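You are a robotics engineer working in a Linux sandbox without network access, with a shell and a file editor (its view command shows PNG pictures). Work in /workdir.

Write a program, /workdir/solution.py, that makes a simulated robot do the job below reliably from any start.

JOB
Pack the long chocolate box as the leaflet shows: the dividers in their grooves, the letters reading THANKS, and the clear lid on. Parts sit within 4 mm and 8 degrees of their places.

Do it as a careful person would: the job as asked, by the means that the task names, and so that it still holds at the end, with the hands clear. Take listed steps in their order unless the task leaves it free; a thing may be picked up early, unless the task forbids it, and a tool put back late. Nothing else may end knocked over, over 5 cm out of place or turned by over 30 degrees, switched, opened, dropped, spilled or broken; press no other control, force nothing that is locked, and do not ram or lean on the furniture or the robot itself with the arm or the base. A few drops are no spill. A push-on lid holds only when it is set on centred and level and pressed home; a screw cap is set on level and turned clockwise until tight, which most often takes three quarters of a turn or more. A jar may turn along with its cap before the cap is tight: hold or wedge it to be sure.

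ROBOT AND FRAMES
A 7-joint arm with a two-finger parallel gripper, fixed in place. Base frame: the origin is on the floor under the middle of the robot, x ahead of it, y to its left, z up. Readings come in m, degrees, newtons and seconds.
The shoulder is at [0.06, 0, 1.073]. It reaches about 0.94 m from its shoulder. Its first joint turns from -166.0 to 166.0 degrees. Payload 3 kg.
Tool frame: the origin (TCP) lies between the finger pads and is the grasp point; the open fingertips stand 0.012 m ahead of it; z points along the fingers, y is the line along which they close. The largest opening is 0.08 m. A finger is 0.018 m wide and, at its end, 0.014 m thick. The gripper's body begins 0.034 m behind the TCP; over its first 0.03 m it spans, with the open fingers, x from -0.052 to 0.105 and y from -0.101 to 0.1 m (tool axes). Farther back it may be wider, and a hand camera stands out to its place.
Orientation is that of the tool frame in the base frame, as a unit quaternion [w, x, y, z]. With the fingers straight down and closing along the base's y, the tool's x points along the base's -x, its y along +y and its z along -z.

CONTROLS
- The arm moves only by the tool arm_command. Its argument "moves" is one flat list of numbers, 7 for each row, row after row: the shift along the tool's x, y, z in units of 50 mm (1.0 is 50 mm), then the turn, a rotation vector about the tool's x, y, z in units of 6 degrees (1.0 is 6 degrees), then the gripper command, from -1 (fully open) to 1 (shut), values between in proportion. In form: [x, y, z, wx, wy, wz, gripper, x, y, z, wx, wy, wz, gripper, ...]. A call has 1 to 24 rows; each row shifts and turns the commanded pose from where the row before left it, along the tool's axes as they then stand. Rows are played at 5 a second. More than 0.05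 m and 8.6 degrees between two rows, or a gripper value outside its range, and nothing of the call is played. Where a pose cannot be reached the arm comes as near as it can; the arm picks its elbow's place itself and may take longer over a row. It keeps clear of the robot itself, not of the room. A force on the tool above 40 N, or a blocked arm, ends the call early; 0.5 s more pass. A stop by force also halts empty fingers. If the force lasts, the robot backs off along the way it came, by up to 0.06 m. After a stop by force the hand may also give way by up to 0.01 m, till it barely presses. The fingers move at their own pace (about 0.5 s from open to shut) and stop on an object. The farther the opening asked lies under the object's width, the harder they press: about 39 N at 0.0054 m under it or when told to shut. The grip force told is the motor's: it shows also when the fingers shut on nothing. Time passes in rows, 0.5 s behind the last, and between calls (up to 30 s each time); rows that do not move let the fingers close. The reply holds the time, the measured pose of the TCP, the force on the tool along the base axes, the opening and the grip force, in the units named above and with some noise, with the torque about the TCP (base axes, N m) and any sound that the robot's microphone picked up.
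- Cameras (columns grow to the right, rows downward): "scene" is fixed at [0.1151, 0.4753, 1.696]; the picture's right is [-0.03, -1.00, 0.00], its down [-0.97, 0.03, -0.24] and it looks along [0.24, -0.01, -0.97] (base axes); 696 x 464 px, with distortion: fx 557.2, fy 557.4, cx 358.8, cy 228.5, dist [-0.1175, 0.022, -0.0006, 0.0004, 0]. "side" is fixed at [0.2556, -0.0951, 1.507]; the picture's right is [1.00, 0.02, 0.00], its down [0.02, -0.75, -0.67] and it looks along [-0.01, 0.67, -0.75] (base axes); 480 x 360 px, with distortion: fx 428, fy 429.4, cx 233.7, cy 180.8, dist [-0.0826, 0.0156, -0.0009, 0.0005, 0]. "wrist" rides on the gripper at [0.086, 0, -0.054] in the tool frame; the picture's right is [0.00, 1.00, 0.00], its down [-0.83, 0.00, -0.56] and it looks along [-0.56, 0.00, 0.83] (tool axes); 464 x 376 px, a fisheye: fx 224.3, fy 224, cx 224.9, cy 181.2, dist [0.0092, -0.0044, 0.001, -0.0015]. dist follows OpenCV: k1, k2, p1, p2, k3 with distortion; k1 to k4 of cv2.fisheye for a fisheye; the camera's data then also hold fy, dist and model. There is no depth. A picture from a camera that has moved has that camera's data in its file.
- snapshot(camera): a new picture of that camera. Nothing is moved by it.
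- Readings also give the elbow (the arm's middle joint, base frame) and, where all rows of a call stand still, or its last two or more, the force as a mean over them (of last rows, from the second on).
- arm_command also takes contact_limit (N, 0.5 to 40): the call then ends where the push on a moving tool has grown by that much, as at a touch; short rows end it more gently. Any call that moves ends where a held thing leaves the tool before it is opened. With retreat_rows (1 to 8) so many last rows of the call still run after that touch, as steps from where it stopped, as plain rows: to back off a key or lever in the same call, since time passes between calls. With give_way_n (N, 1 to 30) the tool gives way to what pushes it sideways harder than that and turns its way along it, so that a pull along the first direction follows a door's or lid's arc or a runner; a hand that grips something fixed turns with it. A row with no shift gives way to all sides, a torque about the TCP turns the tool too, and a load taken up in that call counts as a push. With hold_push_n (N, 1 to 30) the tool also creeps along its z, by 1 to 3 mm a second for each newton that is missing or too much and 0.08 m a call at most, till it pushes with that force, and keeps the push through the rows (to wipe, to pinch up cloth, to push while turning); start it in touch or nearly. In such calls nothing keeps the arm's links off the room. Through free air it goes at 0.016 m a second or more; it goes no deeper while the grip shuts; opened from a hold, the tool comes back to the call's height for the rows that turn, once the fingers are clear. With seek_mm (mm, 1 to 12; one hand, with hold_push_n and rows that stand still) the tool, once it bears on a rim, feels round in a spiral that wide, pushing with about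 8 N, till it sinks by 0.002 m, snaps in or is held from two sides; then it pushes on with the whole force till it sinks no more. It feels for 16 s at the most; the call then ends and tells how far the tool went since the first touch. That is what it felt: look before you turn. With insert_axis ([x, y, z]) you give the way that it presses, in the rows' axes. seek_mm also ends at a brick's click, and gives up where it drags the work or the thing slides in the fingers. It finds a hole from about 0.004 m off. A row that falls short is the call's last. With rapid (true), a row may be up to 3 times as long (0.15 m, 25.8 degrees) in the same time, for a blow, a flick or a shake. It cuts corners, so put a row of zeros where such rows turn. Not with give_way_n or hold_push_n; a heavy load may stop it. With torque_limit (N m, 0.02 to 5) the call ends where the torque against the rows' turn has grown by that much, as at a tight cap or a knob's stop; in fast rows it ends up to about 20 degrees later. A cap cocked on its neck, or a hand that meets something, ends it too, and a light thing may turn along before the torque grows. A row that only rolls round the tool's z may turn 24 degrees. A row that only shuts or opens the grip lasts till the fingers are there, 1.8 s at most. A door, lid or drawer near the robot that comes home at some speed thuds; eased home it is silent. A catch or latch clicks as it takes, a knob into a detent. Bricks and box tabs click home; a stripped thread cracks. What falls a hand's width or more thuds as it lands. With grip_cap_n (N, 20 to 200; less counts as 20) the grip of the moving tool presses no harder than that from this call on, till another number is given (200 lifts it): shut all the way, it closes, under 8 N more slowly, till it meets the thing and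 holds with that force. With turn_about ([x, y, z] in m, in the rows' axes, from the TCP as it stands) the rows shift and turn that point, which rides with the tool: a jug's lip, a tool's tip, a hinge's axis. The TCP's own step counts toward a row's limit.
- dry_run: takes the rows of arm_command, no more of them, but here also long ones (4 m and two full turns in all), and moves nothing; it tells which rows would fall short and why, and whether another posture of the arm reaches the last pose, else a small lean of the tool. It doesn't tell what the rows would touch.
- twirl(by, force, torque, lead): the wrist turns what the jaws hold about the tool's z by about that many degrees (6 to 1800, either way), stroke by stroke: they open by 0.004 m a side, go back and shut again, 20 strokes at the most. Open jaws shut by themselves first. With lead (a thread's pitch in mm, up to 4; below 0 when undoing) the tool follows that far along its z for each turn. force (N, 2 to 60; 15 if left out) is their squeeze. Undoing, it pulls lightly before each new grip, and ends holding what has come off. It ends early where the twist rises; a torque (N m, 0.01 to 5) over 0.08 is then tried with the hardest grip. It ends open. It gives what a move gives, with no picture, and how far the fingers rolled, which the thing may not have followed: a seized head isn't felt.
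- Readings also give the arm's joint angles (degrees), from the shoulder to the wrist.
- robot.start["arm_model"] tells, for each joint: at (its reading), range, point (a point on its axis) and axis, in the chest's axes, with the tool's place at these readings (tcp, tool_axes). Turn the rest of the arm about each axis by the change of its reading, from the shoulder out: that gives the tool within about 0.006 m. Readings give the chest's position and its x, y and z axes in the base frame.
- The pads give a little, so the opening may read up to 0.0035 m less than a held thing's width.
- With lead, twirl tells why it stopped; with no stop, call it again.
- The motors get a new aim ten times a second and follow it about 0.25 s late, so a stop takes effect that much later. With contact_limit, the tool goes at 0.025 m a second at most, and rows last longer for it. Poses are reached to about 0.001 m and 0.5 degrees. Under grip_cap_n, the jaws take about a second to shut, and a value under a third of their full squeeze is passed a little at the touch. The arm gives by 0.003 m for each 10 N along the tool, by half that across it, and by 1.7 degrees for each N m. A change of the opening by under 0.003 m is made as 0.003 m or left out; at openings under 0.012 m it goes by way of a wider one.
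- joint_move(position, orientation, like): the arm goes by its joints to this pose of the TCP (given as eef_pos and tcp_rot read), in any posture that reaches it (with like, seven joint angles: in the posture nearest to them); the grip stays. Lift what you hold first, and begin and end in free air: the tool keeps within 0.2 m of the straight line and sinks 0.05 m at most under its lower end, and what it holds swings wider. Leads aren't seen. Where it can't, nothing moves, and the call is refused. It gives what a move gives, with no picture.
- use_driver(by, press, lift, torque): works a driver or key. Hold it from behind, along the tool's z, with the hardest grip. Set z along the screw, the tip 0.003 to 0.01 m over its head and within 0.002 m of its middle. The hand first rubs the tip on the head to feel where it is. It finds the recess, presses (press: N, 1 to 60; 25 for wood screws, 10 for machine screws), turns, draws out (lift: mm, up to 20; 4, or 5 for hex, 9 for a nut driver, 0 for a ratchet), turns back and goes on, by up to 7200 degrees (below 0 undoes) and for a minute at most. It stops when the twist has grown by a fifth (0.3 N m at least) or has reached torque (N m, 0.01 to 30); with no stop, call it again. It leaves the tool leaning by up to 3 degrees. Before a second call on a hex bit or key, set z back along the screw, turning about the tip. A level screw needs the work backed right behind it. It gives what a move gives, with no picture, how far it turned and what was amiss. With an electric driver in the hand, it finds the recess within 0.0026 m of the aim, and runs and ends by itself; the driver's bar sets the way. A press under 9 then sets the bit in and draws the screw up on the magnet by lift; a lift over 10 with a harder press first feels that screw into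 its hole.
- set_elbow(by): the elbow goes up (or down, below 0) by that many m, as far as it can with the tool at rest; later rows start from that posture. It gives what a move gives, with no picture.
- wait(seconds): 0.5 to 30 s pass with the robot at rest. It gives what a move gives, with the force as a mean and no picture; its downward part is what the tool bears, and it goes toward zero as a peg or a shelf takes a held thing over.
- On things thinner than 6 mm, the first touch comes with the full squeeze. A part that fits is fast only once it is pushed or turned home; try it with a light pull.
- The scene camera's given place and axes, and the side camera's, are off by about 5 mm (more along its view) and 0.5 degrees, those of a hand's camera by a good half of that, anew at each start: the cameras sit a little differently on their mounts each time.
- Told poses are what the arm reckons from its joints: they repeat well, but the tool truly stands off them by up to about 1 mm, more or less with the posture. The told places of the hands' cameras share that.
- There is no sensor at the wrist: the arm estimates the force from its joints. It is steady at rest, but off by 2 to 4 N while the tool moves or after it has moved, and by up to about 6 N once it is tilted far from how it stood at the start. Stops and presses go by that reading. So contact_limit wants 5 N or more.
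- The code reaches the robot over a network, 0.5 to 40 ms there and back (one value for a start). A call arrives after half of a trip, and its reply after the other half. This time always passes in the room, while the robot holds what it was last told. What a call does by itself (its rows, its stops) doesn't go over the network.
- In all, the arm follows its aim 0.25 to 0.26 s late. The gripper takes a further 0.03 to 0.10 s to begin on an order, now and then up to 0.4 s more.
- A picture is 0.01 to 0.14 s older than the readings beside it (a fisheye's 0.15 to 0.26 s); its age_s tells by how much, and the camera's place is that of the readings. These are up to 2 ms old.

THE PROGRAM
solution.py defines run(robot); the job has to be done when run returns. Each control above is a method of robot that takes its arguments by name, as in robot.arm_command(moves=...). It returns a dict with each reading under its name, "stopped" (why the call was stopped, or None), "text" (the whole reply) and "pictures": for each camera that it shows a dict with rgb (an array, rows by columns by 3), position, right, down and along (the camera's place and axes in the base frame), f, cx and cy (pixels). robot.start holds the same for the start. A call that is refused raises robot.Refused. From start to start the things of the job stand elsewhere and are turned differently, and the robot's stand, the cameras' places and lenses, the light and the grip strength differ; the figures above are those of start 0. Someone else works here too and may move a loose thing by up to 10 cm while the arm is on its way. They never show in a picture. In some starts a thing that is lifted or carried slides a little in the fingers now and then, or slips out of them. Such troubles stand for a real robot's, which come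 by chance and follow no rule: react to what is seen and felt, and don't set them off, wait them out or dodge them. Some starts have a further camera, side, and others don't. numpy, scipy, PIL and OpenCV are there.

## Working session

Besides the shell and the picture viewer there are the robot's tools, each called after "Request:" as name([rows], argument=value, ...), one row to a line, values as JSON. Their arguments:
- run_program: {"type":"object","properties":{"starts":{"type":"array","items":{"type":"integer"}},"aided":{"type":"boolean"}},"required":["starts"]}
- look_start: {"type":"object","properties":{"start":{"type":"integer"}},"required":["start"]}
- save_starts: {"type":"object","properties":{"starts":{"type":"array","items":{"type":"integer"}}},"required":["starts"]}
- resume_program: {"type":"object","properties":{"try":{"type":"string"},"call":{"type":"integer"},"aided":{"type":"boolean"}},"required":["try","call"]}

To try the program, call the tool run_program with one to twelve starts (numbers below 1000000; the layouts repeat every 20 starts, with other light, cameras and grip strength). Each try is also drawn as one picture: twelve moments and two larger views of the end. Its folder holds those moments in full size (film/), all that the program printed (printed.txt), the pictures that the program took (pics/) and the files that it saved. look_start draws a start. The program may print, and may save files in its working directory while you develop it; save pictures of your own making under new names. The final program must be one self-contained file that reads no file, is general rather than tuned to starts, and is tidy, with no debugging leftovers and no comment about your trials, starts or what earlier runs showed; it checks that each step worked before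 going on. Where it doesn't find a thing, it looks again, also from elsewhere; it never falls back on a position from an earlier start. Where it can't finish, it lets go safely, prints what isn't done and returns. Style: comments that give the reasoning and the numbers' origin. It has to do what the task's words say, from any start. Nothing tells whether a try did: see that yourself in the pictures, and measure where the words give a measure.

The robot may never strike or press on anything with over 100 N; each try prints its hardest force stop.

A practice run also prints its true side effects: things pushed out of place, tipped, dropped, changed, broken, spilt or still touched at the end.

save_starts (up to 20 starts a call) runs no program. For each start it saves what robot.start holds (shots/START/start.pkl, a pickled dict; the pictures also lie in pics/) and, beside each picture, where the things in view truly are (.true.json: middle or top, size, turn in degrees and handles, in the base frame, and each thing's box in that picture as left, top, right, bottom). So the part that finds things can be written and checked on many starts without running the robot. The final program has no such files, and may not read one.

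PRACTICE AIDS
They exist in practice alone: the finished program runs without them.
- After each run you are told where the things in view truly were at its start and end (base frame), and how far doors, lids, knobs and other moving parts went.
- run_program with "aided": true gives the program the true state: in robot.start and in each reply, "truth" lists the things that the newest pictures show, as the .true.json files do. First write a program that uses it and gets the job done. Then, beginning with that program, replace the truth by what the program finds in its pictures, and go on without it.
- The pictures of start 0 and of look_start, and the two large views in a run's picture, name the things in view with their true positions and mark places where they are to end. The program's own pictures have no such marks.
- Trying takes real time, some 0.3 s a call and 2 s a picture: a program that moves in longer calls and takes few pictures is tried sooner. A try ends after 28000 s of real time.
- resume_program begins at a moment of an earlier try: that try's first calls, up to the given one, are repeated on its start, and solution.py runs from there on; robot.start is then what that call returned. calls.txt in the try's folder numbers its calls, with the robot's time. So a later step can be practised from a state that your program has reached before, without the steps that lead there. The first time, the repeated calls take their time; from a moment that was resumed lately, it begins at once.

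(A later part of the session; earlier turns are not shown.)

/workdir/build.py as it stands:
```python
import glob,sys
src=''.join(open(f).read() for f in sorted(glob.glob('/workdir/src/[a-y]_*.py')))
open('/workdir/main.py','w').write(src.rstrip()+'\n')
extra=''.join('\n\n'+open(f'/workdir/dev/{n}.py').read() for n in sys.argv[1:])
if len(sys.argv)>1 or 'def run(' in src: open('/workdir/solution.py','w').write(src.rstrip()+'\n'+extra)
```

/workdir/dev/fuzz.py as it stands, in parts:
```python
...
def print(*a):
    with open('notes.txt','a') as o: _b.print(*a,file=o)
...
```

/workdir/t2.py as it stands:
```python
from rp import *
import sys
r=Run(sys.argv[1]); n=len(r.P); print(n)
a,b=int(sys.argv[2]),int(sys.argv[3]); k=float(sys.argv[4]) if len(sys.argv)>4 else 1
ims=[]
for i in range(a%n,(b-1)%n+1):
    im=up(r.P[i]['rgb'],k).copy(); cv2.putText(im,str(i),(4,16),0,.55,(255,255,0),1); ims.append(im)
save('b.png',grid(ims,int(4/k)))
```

```bash
cd /workdir && tail -105 runs/077_start549/calls.txt | awk '{printf "%s:%s:%s ",$1,$2,substr($4,1,3)}'; python t2.py 077_start549 -20 0 0.8
```

```text
354:419.9:sna 355:425.3:arm 356:428.9:arm 357:430.0:arm 358:431.3:arm 359:431.3:dry 360:432.4:arm 361:432.5:sna 362:433.5:arm 363:433.6:dry 364:437.1:arm 365:437.1:sna 366:437.2:dry 367:439.1:arm 368:439.1:sna 369:439.2:dry 370:441.1:arm 371:441.1:sna 372:449.0:arm 373:449.0:dry 374:452.1:arm 375:452.1:sna 376:452.2:dry 377:454.1:arm 378:454.1:sna 379:454.2:dry 380:456.1:arm 381:456.1:sna 382:459.6:arm 383:459.6:dry 384:462.3:arm 385:462.4:sna 386:463.8:arm 387:465.5:arm 388:467.3:arm 389:468.9:arm 390:470.0:arm 391:471.5:arm 392:472.4:arm 393:472.4:dry 394:475.6:arm 395:475.6:sna 396:475.6:dry 397:477.6:arm 398:477.6:sna 399:477.6:dry 400:479.5:arm 401:479.6:sna 402:483.5:arm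 403:483.6:dry 404:486.4:arm 405:486.4:sna 406:487.8:arm 407:489.6:arm 408:492.3:arm 409:493.3:arm 410:493.3:dry 411:496.4:arm 412:496.4:sna 413:496.5:dry 414:498.4:arm 415:498.4:sna 416:498.5:dry 417:500.4:arm 418:500.4:sna 419:503.4:arm 420:503.4:dry 421:506.7:arm 422:506.8:sna 423:506.8:dry 424:508.7:arm 425:508.7:sna 426:508.8:dry 427:510.7:arm 428:510.7:sna 429:514.2:arm 430:514.3:dry 431:517.0:arm 432:517.0:sna 433:518.4:arm 434:520.1:arm 435:522.9:arm 436:525.8:arm 437:526.9:arm 438:528.0:arm 439:528.1:dry 440:531.8:arm 441:531.8:sna 442:533.2:arm 443:534.9:arm 444:536.8:arm 445:538.3:arm 446:538.4:dry 447:539.5:arm 448:539.5:sna 449:539.6:dry 450:541.0:arm 451:541.9:arm 452:541.9:sna 453:547.0:arm 454:548.1:arm 455:549.4:arm 456:549.4:dry 457:553.1:arm 458:553.2:sna 97
```

View /workdir/v/b.png

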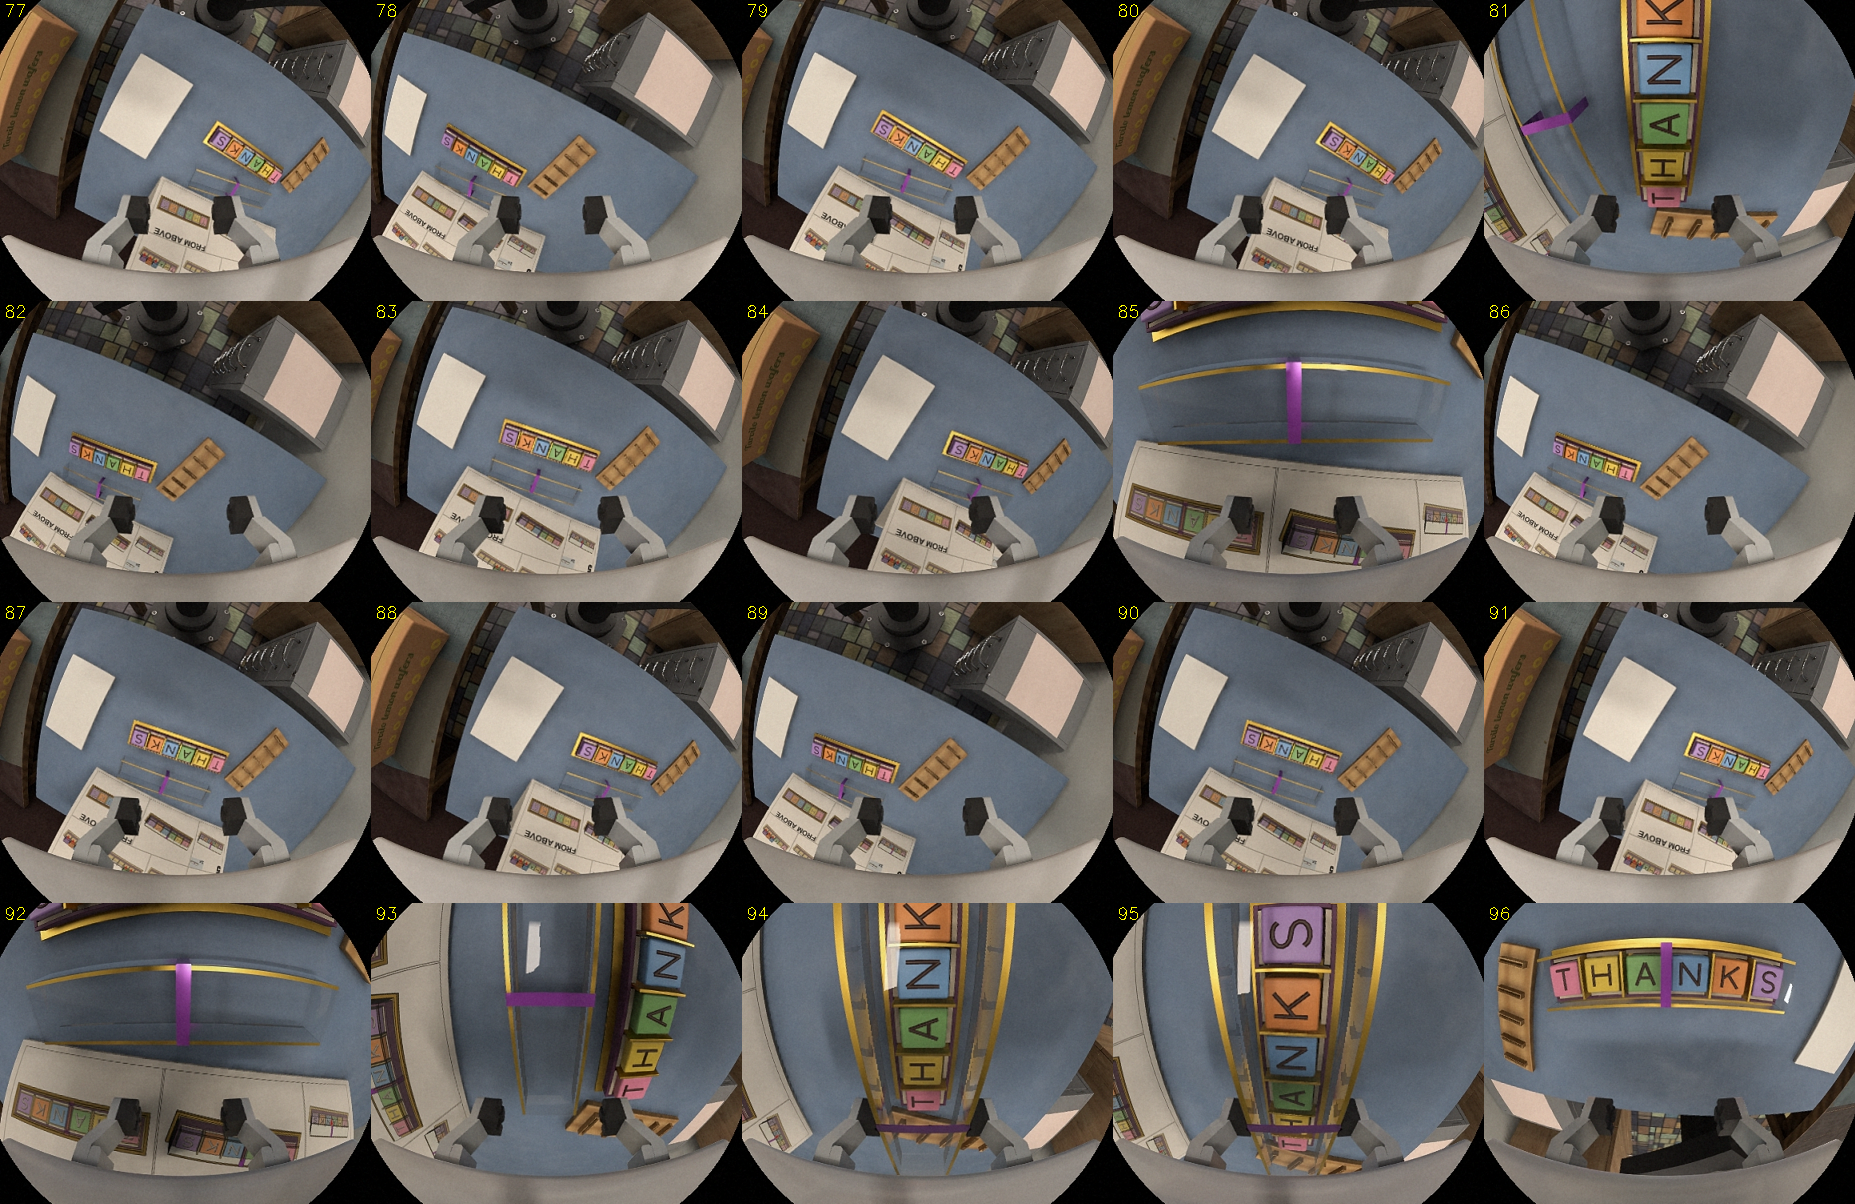

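```bash
cd /workdir && cat > solution.py <<'EOF'
def show(tag, r):
    print(tag, r['time_s'], r['eef_pos'], r['force'], r['moment'], (r.get('stopped') or '')[:90])
def run(robot):
    g = 1 - 50 / 40
    show('start', robot.start)
    z0 = robot.start['eef_pos'][2]
    for k in range(10):
        r = robot.arm_command(moves=[0, 0, 0.55 / 50, 0, 0, 0, g] * (11 if k < 4 else 7 + k) + [0, 0, 0, 0, 0, 0, g], contact_limit=9, grip_cap_n=20)
        show('down', r)
        r = robot.arm_command(moves=[0, 0, -10 / 50, 0, 0, 0, g] + [0, 0, 0, 0, 0, 0, g])
        r = robot.arm_command(moves=[0, 0, (r['eef_pos'][2] - z0) * 20, 0, 0, 0, g] + [0, 0, 0, 0, 0, 0, g])
        show('  up', r)
    for k in range(14):
        show('step', robot.arm_command(moves=[0, 0, 0.55 / 50, 0, 0, 0, g], contact_limit=9, grip_cap_n=20))
EOF
grep -h "passed its limit" runs/*/printed.txt runs/*/trace.txt | sed 's/.*passed its limit/limit/' | cut -c1-20 | sort | uniq -c; grep  "passed its limit" runs/*/trace.txt | cut -c1-230 | tail -12
```

```text
      2 limit at 101 N (the 
      2 limit at 127 N (the 
     28 limit at 40 N (the r
      4 limit at 56 N (the r
      2 limit at 62 N (the r
      2 limit at 68 N (the r
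      2 limit at 76 N (the r
runs/031_start149/trace.txt:1081 pic215 arm_command place_letter/fetch_letter/measure_letter/close_views/look_from/go/move rows=4 t=1156.6 p=[0.5552, 0.1675, 0.81] f=[0.5, -0.7, 1.3] w=0.0801 stopped in row 4: the force on the too
runs/031_start149/trace.txt:1090 pic217 arm_command place_letter/fetch_letter/measure_letter/close_views/look_from/go/move rows=4 t=1162.5 p=[0.5791, 0.1792, 0.81] f=[-0.8, -1.1, -1.8] w=0.0801 stopped in row 4: the force on the t
runs/033_start203/trace.txt:368 pic73 arm_command place_lid/fetch_lid/slide_lid/move rows=13 t=490.6 p=[0.5263, 0.1604, 0.7645] f=[-0.1, -0.3, 0.7] w=0.05 J5=[38.3, 21.3] stopped in row 11: the force on the tool passed its limit a
runs/033_start204/trace.txt:385 pic76 arm_command place_lid/fetch_lid/slide_lid/move rows=13 t=481.2 p=[0.5619, 0.0768, 0.7647] f=[1.4, -0.2, 0.1] w=0.05 J5=[-14.0, 18.4] stopped in row 13: the force on the tool passed its limit a
runs/033_start205/trace.txt:331 pic69 arm_command place_lid/fetch_lid/slide_lid/move rows=6 t=396.0 p=[0.5067, -0.3196, 0.7648] f=[-0.4, 1.3, -0.5] w=0.05 J5=[55.1, 36.3] stopped in row 2: the force on the tool passed its limit at
runs/033_start211/trace.txt:403 pic76 arm_command place_lid/fetch_lid/slide_lid/move rows=9 t=541.9 p=[0.3273, 0.6247, 0.7656] f=[-1.4, 0.5, 1.1] w=0.0502 J5=[9.5, 38.6] stopped in row 8: the force on the tool passed its limit at 
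runs/033_start211/trace.txt:421 pic80 arm_command place_lid/fetch_lid/slide_lid/move rows=5 t=563.9 p=[0.3259, 0.6245, 0.7659] f=[-0.6, 1.2, 0.6] w=0.0502 J5=[6.8, 38.1] stopped in row 4: the force on the tool passed its limit at 
runs/034_start215/trace.txt:544 pic154 arm_command place_divider/fetch_fallen_divider/set_down/lower/move rows=2 t=1071.4 p=[0.1529, 0.7436, 0.7686] f=[-1.8, 0.7, 1.5] w=0.0354 J5=[-30.3, 57.2] stopped in row 2: the force on the t
runs/034_start215/trace.txt:548 pic154 arm_command recover/release/lift/move rows=24 t=1081.7 p=[0.5379, 0.3951, 0.7502] f=[0.9, -0.3, 0.9] w=0.0502 J5=[-54.5, 87.7] stopped in row 17: the force on the tool passed its limit at 56 
runs/037_start5/trace.txt:109 pic22 arm_command _fat/place_divider/regrip_divider/lower/move/_fplay/g rows=6 t=122.6 p=[0.4939, -0.1545, 0.7521] f=[0.9, 0.4, -0.4] w=0.0008 J5=[-27.3, 13.7] stopped in row 5: the force on the tool 
runs/068_start3/trace.txt:41 pic11 arm_command survey/slide/move rows=21 t=53.0 p=[0.2925, -0.025, 0.7602] f=[-1.8, -0.2, 1.4] w=0.0041 J5=[-107, -36, 121, 159, 50, 48, -40] stopped in row 3: the force on the tool passed its limit
runs/073_start529/trace.txt:379 pic78 arm_command place_lid/fetch_lid/free_lid/slide/slide/move rows=24 t=464.3 p=[0.3136, 0.6309, 0.7645] f=[-2.4, 4.4, -0.3] w=0.0499 J5=[59, 49, 10, 94, -13, 39, 26] stopped in row 3: the force o
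```

Request:
resume_program(try="077_start549", call=407)

```text
start 549: the program ran to its end; ended at 548 s after 44 calls; force stops 0; side effects: ch lid is still touched; picture: runs/082_start549/film.png
truly, at the start (base frame, m): long chocolate box middle [0.254, 0.562, 0.729], turned -51.0 degrees; card divider middle [0.021, 0.622, 0.743], turned -61.0 degrees; card divider middle [0.052, 0.639, 0.743], turned -61.0 degrees; card divider middle [0.084, 0.656, 0.743], turned -61.0 degrees; card divider middle [0.115, 0.674, 0.743], turned -61.0 degrees; card divider middle [0.147, 0.691, 0.743], turned -61.0 degrees; pink letter chocolate middle [0.631, 0.562, 0.732], turned 58.0 degrees; yellow letter chocolate middle [0.15, 0.459, 0.732], turned -134.0 degrees; green letter chocolate middle [0.484, 0.472, 0.74], turned 132.0 degrees; blue letter chocolate middle [0.277, 0.319, 0.732], turned 69.0 degrees; orange letter chocolate middle [0.231, 0.389, 0.732], turned 27.0 degrees; purple letter chocolate middle [0.441, 0.443, 0.74], turned 95.0 degrees; clear chocolate box lid middle [0.315, 0.629, 0.736], turned -40.0 degrees; setting board middle [0.452, 0.378, 0.724], turned -52.0 degrees; sealed wafer carton middle [0.754, 0.165, 0.791], turned -59.0 degrees
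truly, at the end (base frame, m): long chocolate box middle [0.256, 0.564, 0.729], turned -38.0 degrees; card divider middle [0.2, 0.608, 0.737], turned -128.0 degrees; card divider middle [0.228, 0.586, 0.737], turned -129.0 degrees; card divider middle [0.256, 0.564, 0.737], turned -128.0 degrees; card divider middle [0.284, 0.541, 0.737], turned -129.0 degrees; card divider middle [0.312, 0.519, 0.737], turned -128.0 degrees; pink letter chocolate middle [0.186, 0.619, 0.736], turned -38.0 degrees; yellow letter chocolate middle [0.215, 0.597, 0.736], turned -39.0 degrees; green letter chocolate middle [0.243, 0.574, 0.736], turned -38.0 degrees; blue letter chocolate middle [0.271, 0.553, 0.736], turned 142.0 degrees; orange letter chocolate middle [0.297, 0.532, 0.736], turned -39.0 degrees; purple letter chocolate middle [0.326, 0.509, 0.736], turned 141.0 degrees; clear chocolate box lid middle [0.317, 0.633, 0.736], turned -40.0 degrees; chocolate leaflet middle [0.406, 0.767, 0.853], turned -49.0 degrees; divider rack middle [0.083, 0.656, 0.729], turned -61.0 degrees; setting board middle [0.452, 0.378, 0.724], turned -52.0 degrees
truly, parts that move: top small-parts cabinet drawer slides from 0 (shut) to 315 (open) mm: 0 at the start, 0 to 0 on the way, 0 at the end
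row 12: the force on the tool changed by as much as was asked; the commanded po
  up 508.5 [0.317, 0.6312, 0.7668] [0.2, 1.1, -0.5] [-0.17, -0.05, 0.28] 
down 511.4 [0.3173, 0.6323, 0.7645] [1.2, 0.3, 7.2] [-0.11, 0.12, 0.23] 
  up 513.2 [0.3169, 0.6312, 0.7672] [0.8, 0.5, -0.4] [0.11, 0.0, 0.15] 
down 516.0 [0.3169, 0.6321, 0.7642] [0.4, 0.7, 1.7] [-0.11, 0.09, 0.23] stopped in row 11: the force on the tool changed by as much as was asked; the commanded po
  up 517.8 [0.317, 0.6307, 0.7668] [-0.8, 0.8, -0.9] [0.15, -0.01, 0.07] 
down 521.0 [0.317, 0.6309, 0.7643] [-1.3, 0.9, -0.3] [-0.15, -0.13, 0.2] stopped in row 13: the force on the tool changed by as much as was asked; the commanded po
  up 522.9 [0.3169, 0.6313, 0.7668] [0.7, -0.5, 0.6] [0.14, 0.07, 0.17] 
down 526.0 [0.3173, 0.6319, 0.7644] [-0.1, -1.3, 1.4] [0.09, 0.04, 0.0] stopped in row 13: the force on the tool changed by as much as was asked; the commanded po
  up 527.9 [0.3164, 0.6312, 0.7672] [1.0, 1.7, 1.4] [-0.1, 0.15, 0.06] 
down 530.8 [0.3173, 0.6317, 0.7642] [1.1, 1.0, 1.5] [-0.11, 0.07, 0.03] stopped in row 12: the force on the tool changed by as much as was asked; the commanded po
  up 532.7 [0.3168, 0.6314, 0.7666] [1.1, 1.1, -0.6] [-0.08, -0.04, 0.12] 
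down 535.6 [0.3172, 0.6318, 0.7642] [1.5, -0.1, 0.2] [0.02, 0.18, 0.07] stopped in row 12: the force on the tool changed by as much as was asked; the commanded po
  up 537.5 [0.3166, 0.6315, 0.767] [0.4, -0.6, -0.7] [0.16, 0.16, 0.06] 
step 538.2 [0.3169, 0.6314, 0.7657] [0.3, -0.1, -0.7] [0.13, 0.2, 0.17] 
step 538.9 [0.3168, 0.6315, 0.7659] [0.2, 0.1, -0.5] [0.12, 0.19, 0.18] 
step 539.7 [0.3167, 0.6317, 0.7648] [0.0, 0.1, -0.6] [0.07, 0.02, 0.18] 
step 540.4 [0.3167, 0.6317, 0.765] [0.1, 0.0, -0.6] [0.07, 0.02, 0.17] 
step 541.1 [0.3167, 0.6317, 0.7643] [0.1, 0.0, 0.1] [0.1, 0.04, 0.14] 
step 541.8 [0.3168, 0.6315, 0.764] [-0.1, -0.4, 1.5] [0.1, 0.04, 0.14] 
step 542.5 [0.3168, 0.6315, 0.764] [-0.1, -0.4, 1.8] [0.09, 0.02, 0.15] 
step 543.3 [0.3168, 0.6315, 0.764] [-0.4, -1.3, 4.0] [0.07, 0.04, 0.14] 
step 544.0 [0.3169, 0.6316, 0.764] [-1.0, -2.2, 6.1] [0.04, 0.04, 0.16] 
step 544.7 [0.3169, 0.6316, 0.764] [-0.8, -2.0, 5.7] [0.05, 0.04, 0.16] 
step 545.4 [0.317, 0.632, 0.764] [-1.2, -2.3, 7.2] [-0.01, -0.03, 0.07] 
step 546.2 [0.317, 0.632, 0.764] [-1.1, -2.0, 7.3] [-0.02, -0.03, 0.08] 
step 546.9 [0.317, 0.632, 0.7639] [-1.5, 0.1, 8.3] [-0.04, -0.04, 0.06] 
step 547.6 [0.317, 0.632, 0.7639] [-1.6, 0.1, 8.5] [-0.02, -0.04, 0.06]
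```

```bash
cd /workdir && rm -rf src_v16 && cp -r src src_v16 && cat dev/fuzz.py; python build.py log lidlog dump
```

```text
_P=[None]; _COUNT=[None]; _DATA=[]; _SEEN=set()
def _truths(robot,name):
    return [t for t in robot._r.snapshot(camera='wrist')['truth'] if name in t['name']]
_play=Arm.play
def _fplay(self,rows,**limits):
    p=_P[0]
    if _COUNT[0] is not None and p.held and self.opening==0:
        n=_COUNT[0]
        if n<len(rows):
            _COUNT[0]=None; g=1-min(self.width+12,80)/40
            _play(self,rows[:n]+[r[:6]+[g] for r in rows[n:n+1]],**limits); self.origin=self.tool
            print('  DROP',p.held,self.tool[:3,3].round(),'call',_CALL[0])
            return 'the held thing left the tool'
        _COUNT[0]-=len(rows)
    return _play(self,rows,**limits)
Arm.play=_fplay
_lk2=Workplace.look
_LAST=[None]
class _R2(_R):
    def __getattr__(s,n):
        f=_R.__getattr__(s,n)
        def g(**k):
            r=f(**k)
            if n=='snapshot': _LAST[0]=r.get('truth'); _TR[_N[0]+1]=r.get('truth')
            if _CALL[0]>_LIM: raise SystemError('too many calls')
            return r
        return g
_TR={}; _LIM=3000
def _near(at,name='card divider'):
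    T=[t for k in range(_N[0]-3,_N[0]+1) for t in _TR.get(k) or [] if t['name']==name]
    if not T: return None
    c=min(T,key=lambda t:np.linalg.norm(np.array(t['centre'])*1e3-(0,0,720)-at))
    return (np.array(c['centre'])*1e3-(0,0,720)-at).round(1).tolist(),c.get('tilt')
_md=Workplace.measure_divider
def _fmd(self,*a):
    e=dict(first=_N[0]+1,call=_CALL[0],parts=dict(self.parts),grooves=set(self.grooves),slots=set(self.slots),mount=self.mount); _DATA.append(e)
    try:
        c=e['card']=_md(self,*a); print('   card',apply(inv(self.parts['box']),c[:3,3]).round(),'lean',np.degrees(np.arcsin(c[2,1])).round(),'xup',np.degrees(np.arcsin(c[2,0])).round(),'pics',e['first'],_N[0],'miss',_near(c[:3,3]),_SC); _SC.clear(); return c
    finally: e['last']=_N[0]
Workplace.measure_divider=_fmd
import builtins as _b
def print(*a):
    with open('notes.txt','a') as o: _b.print(*a,file=o)
def run(robot):
    np.set_printoptions(suppress=True,linewidth=200)
    open('trace.txt','w').close(); open('notes.txt','w').close()
    try: _main(_R2(robot))
    finally:
        for n,x in (('fits',_LOG),('state',_STATE),('data',_DATA),('truth',_TR)): _pk.dump(x,open(n+'.pkl','wb'))
_bo=best_of
_SC=[]
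def best_of(r):
    r=_bo(r); n=_tb.extract_stack()[-2].name
    if n=='divider_near': _SC.append(round(float(r[1]),2))
    if n=='place_divider': print('   seat',round(float(r[1]),2),_near(r[0][:3,3]))
    return r
for _n in ('plan_by_faces','plan_by_edges'):
    def _w(n):
        f=getattr(Packer,n)
        def g(self,card,*a):
            r=f(self,card,*a)
            if r is not None and _tb.extract_stack()[-2].name!='plan_by_edges': print('     ',n[8:],round(tilt_of(r[1])) if len(r)==2 else '','@%d'%_CALL[0])
            return r
        setattr(Packer,n,g)
    _w(_n)
```

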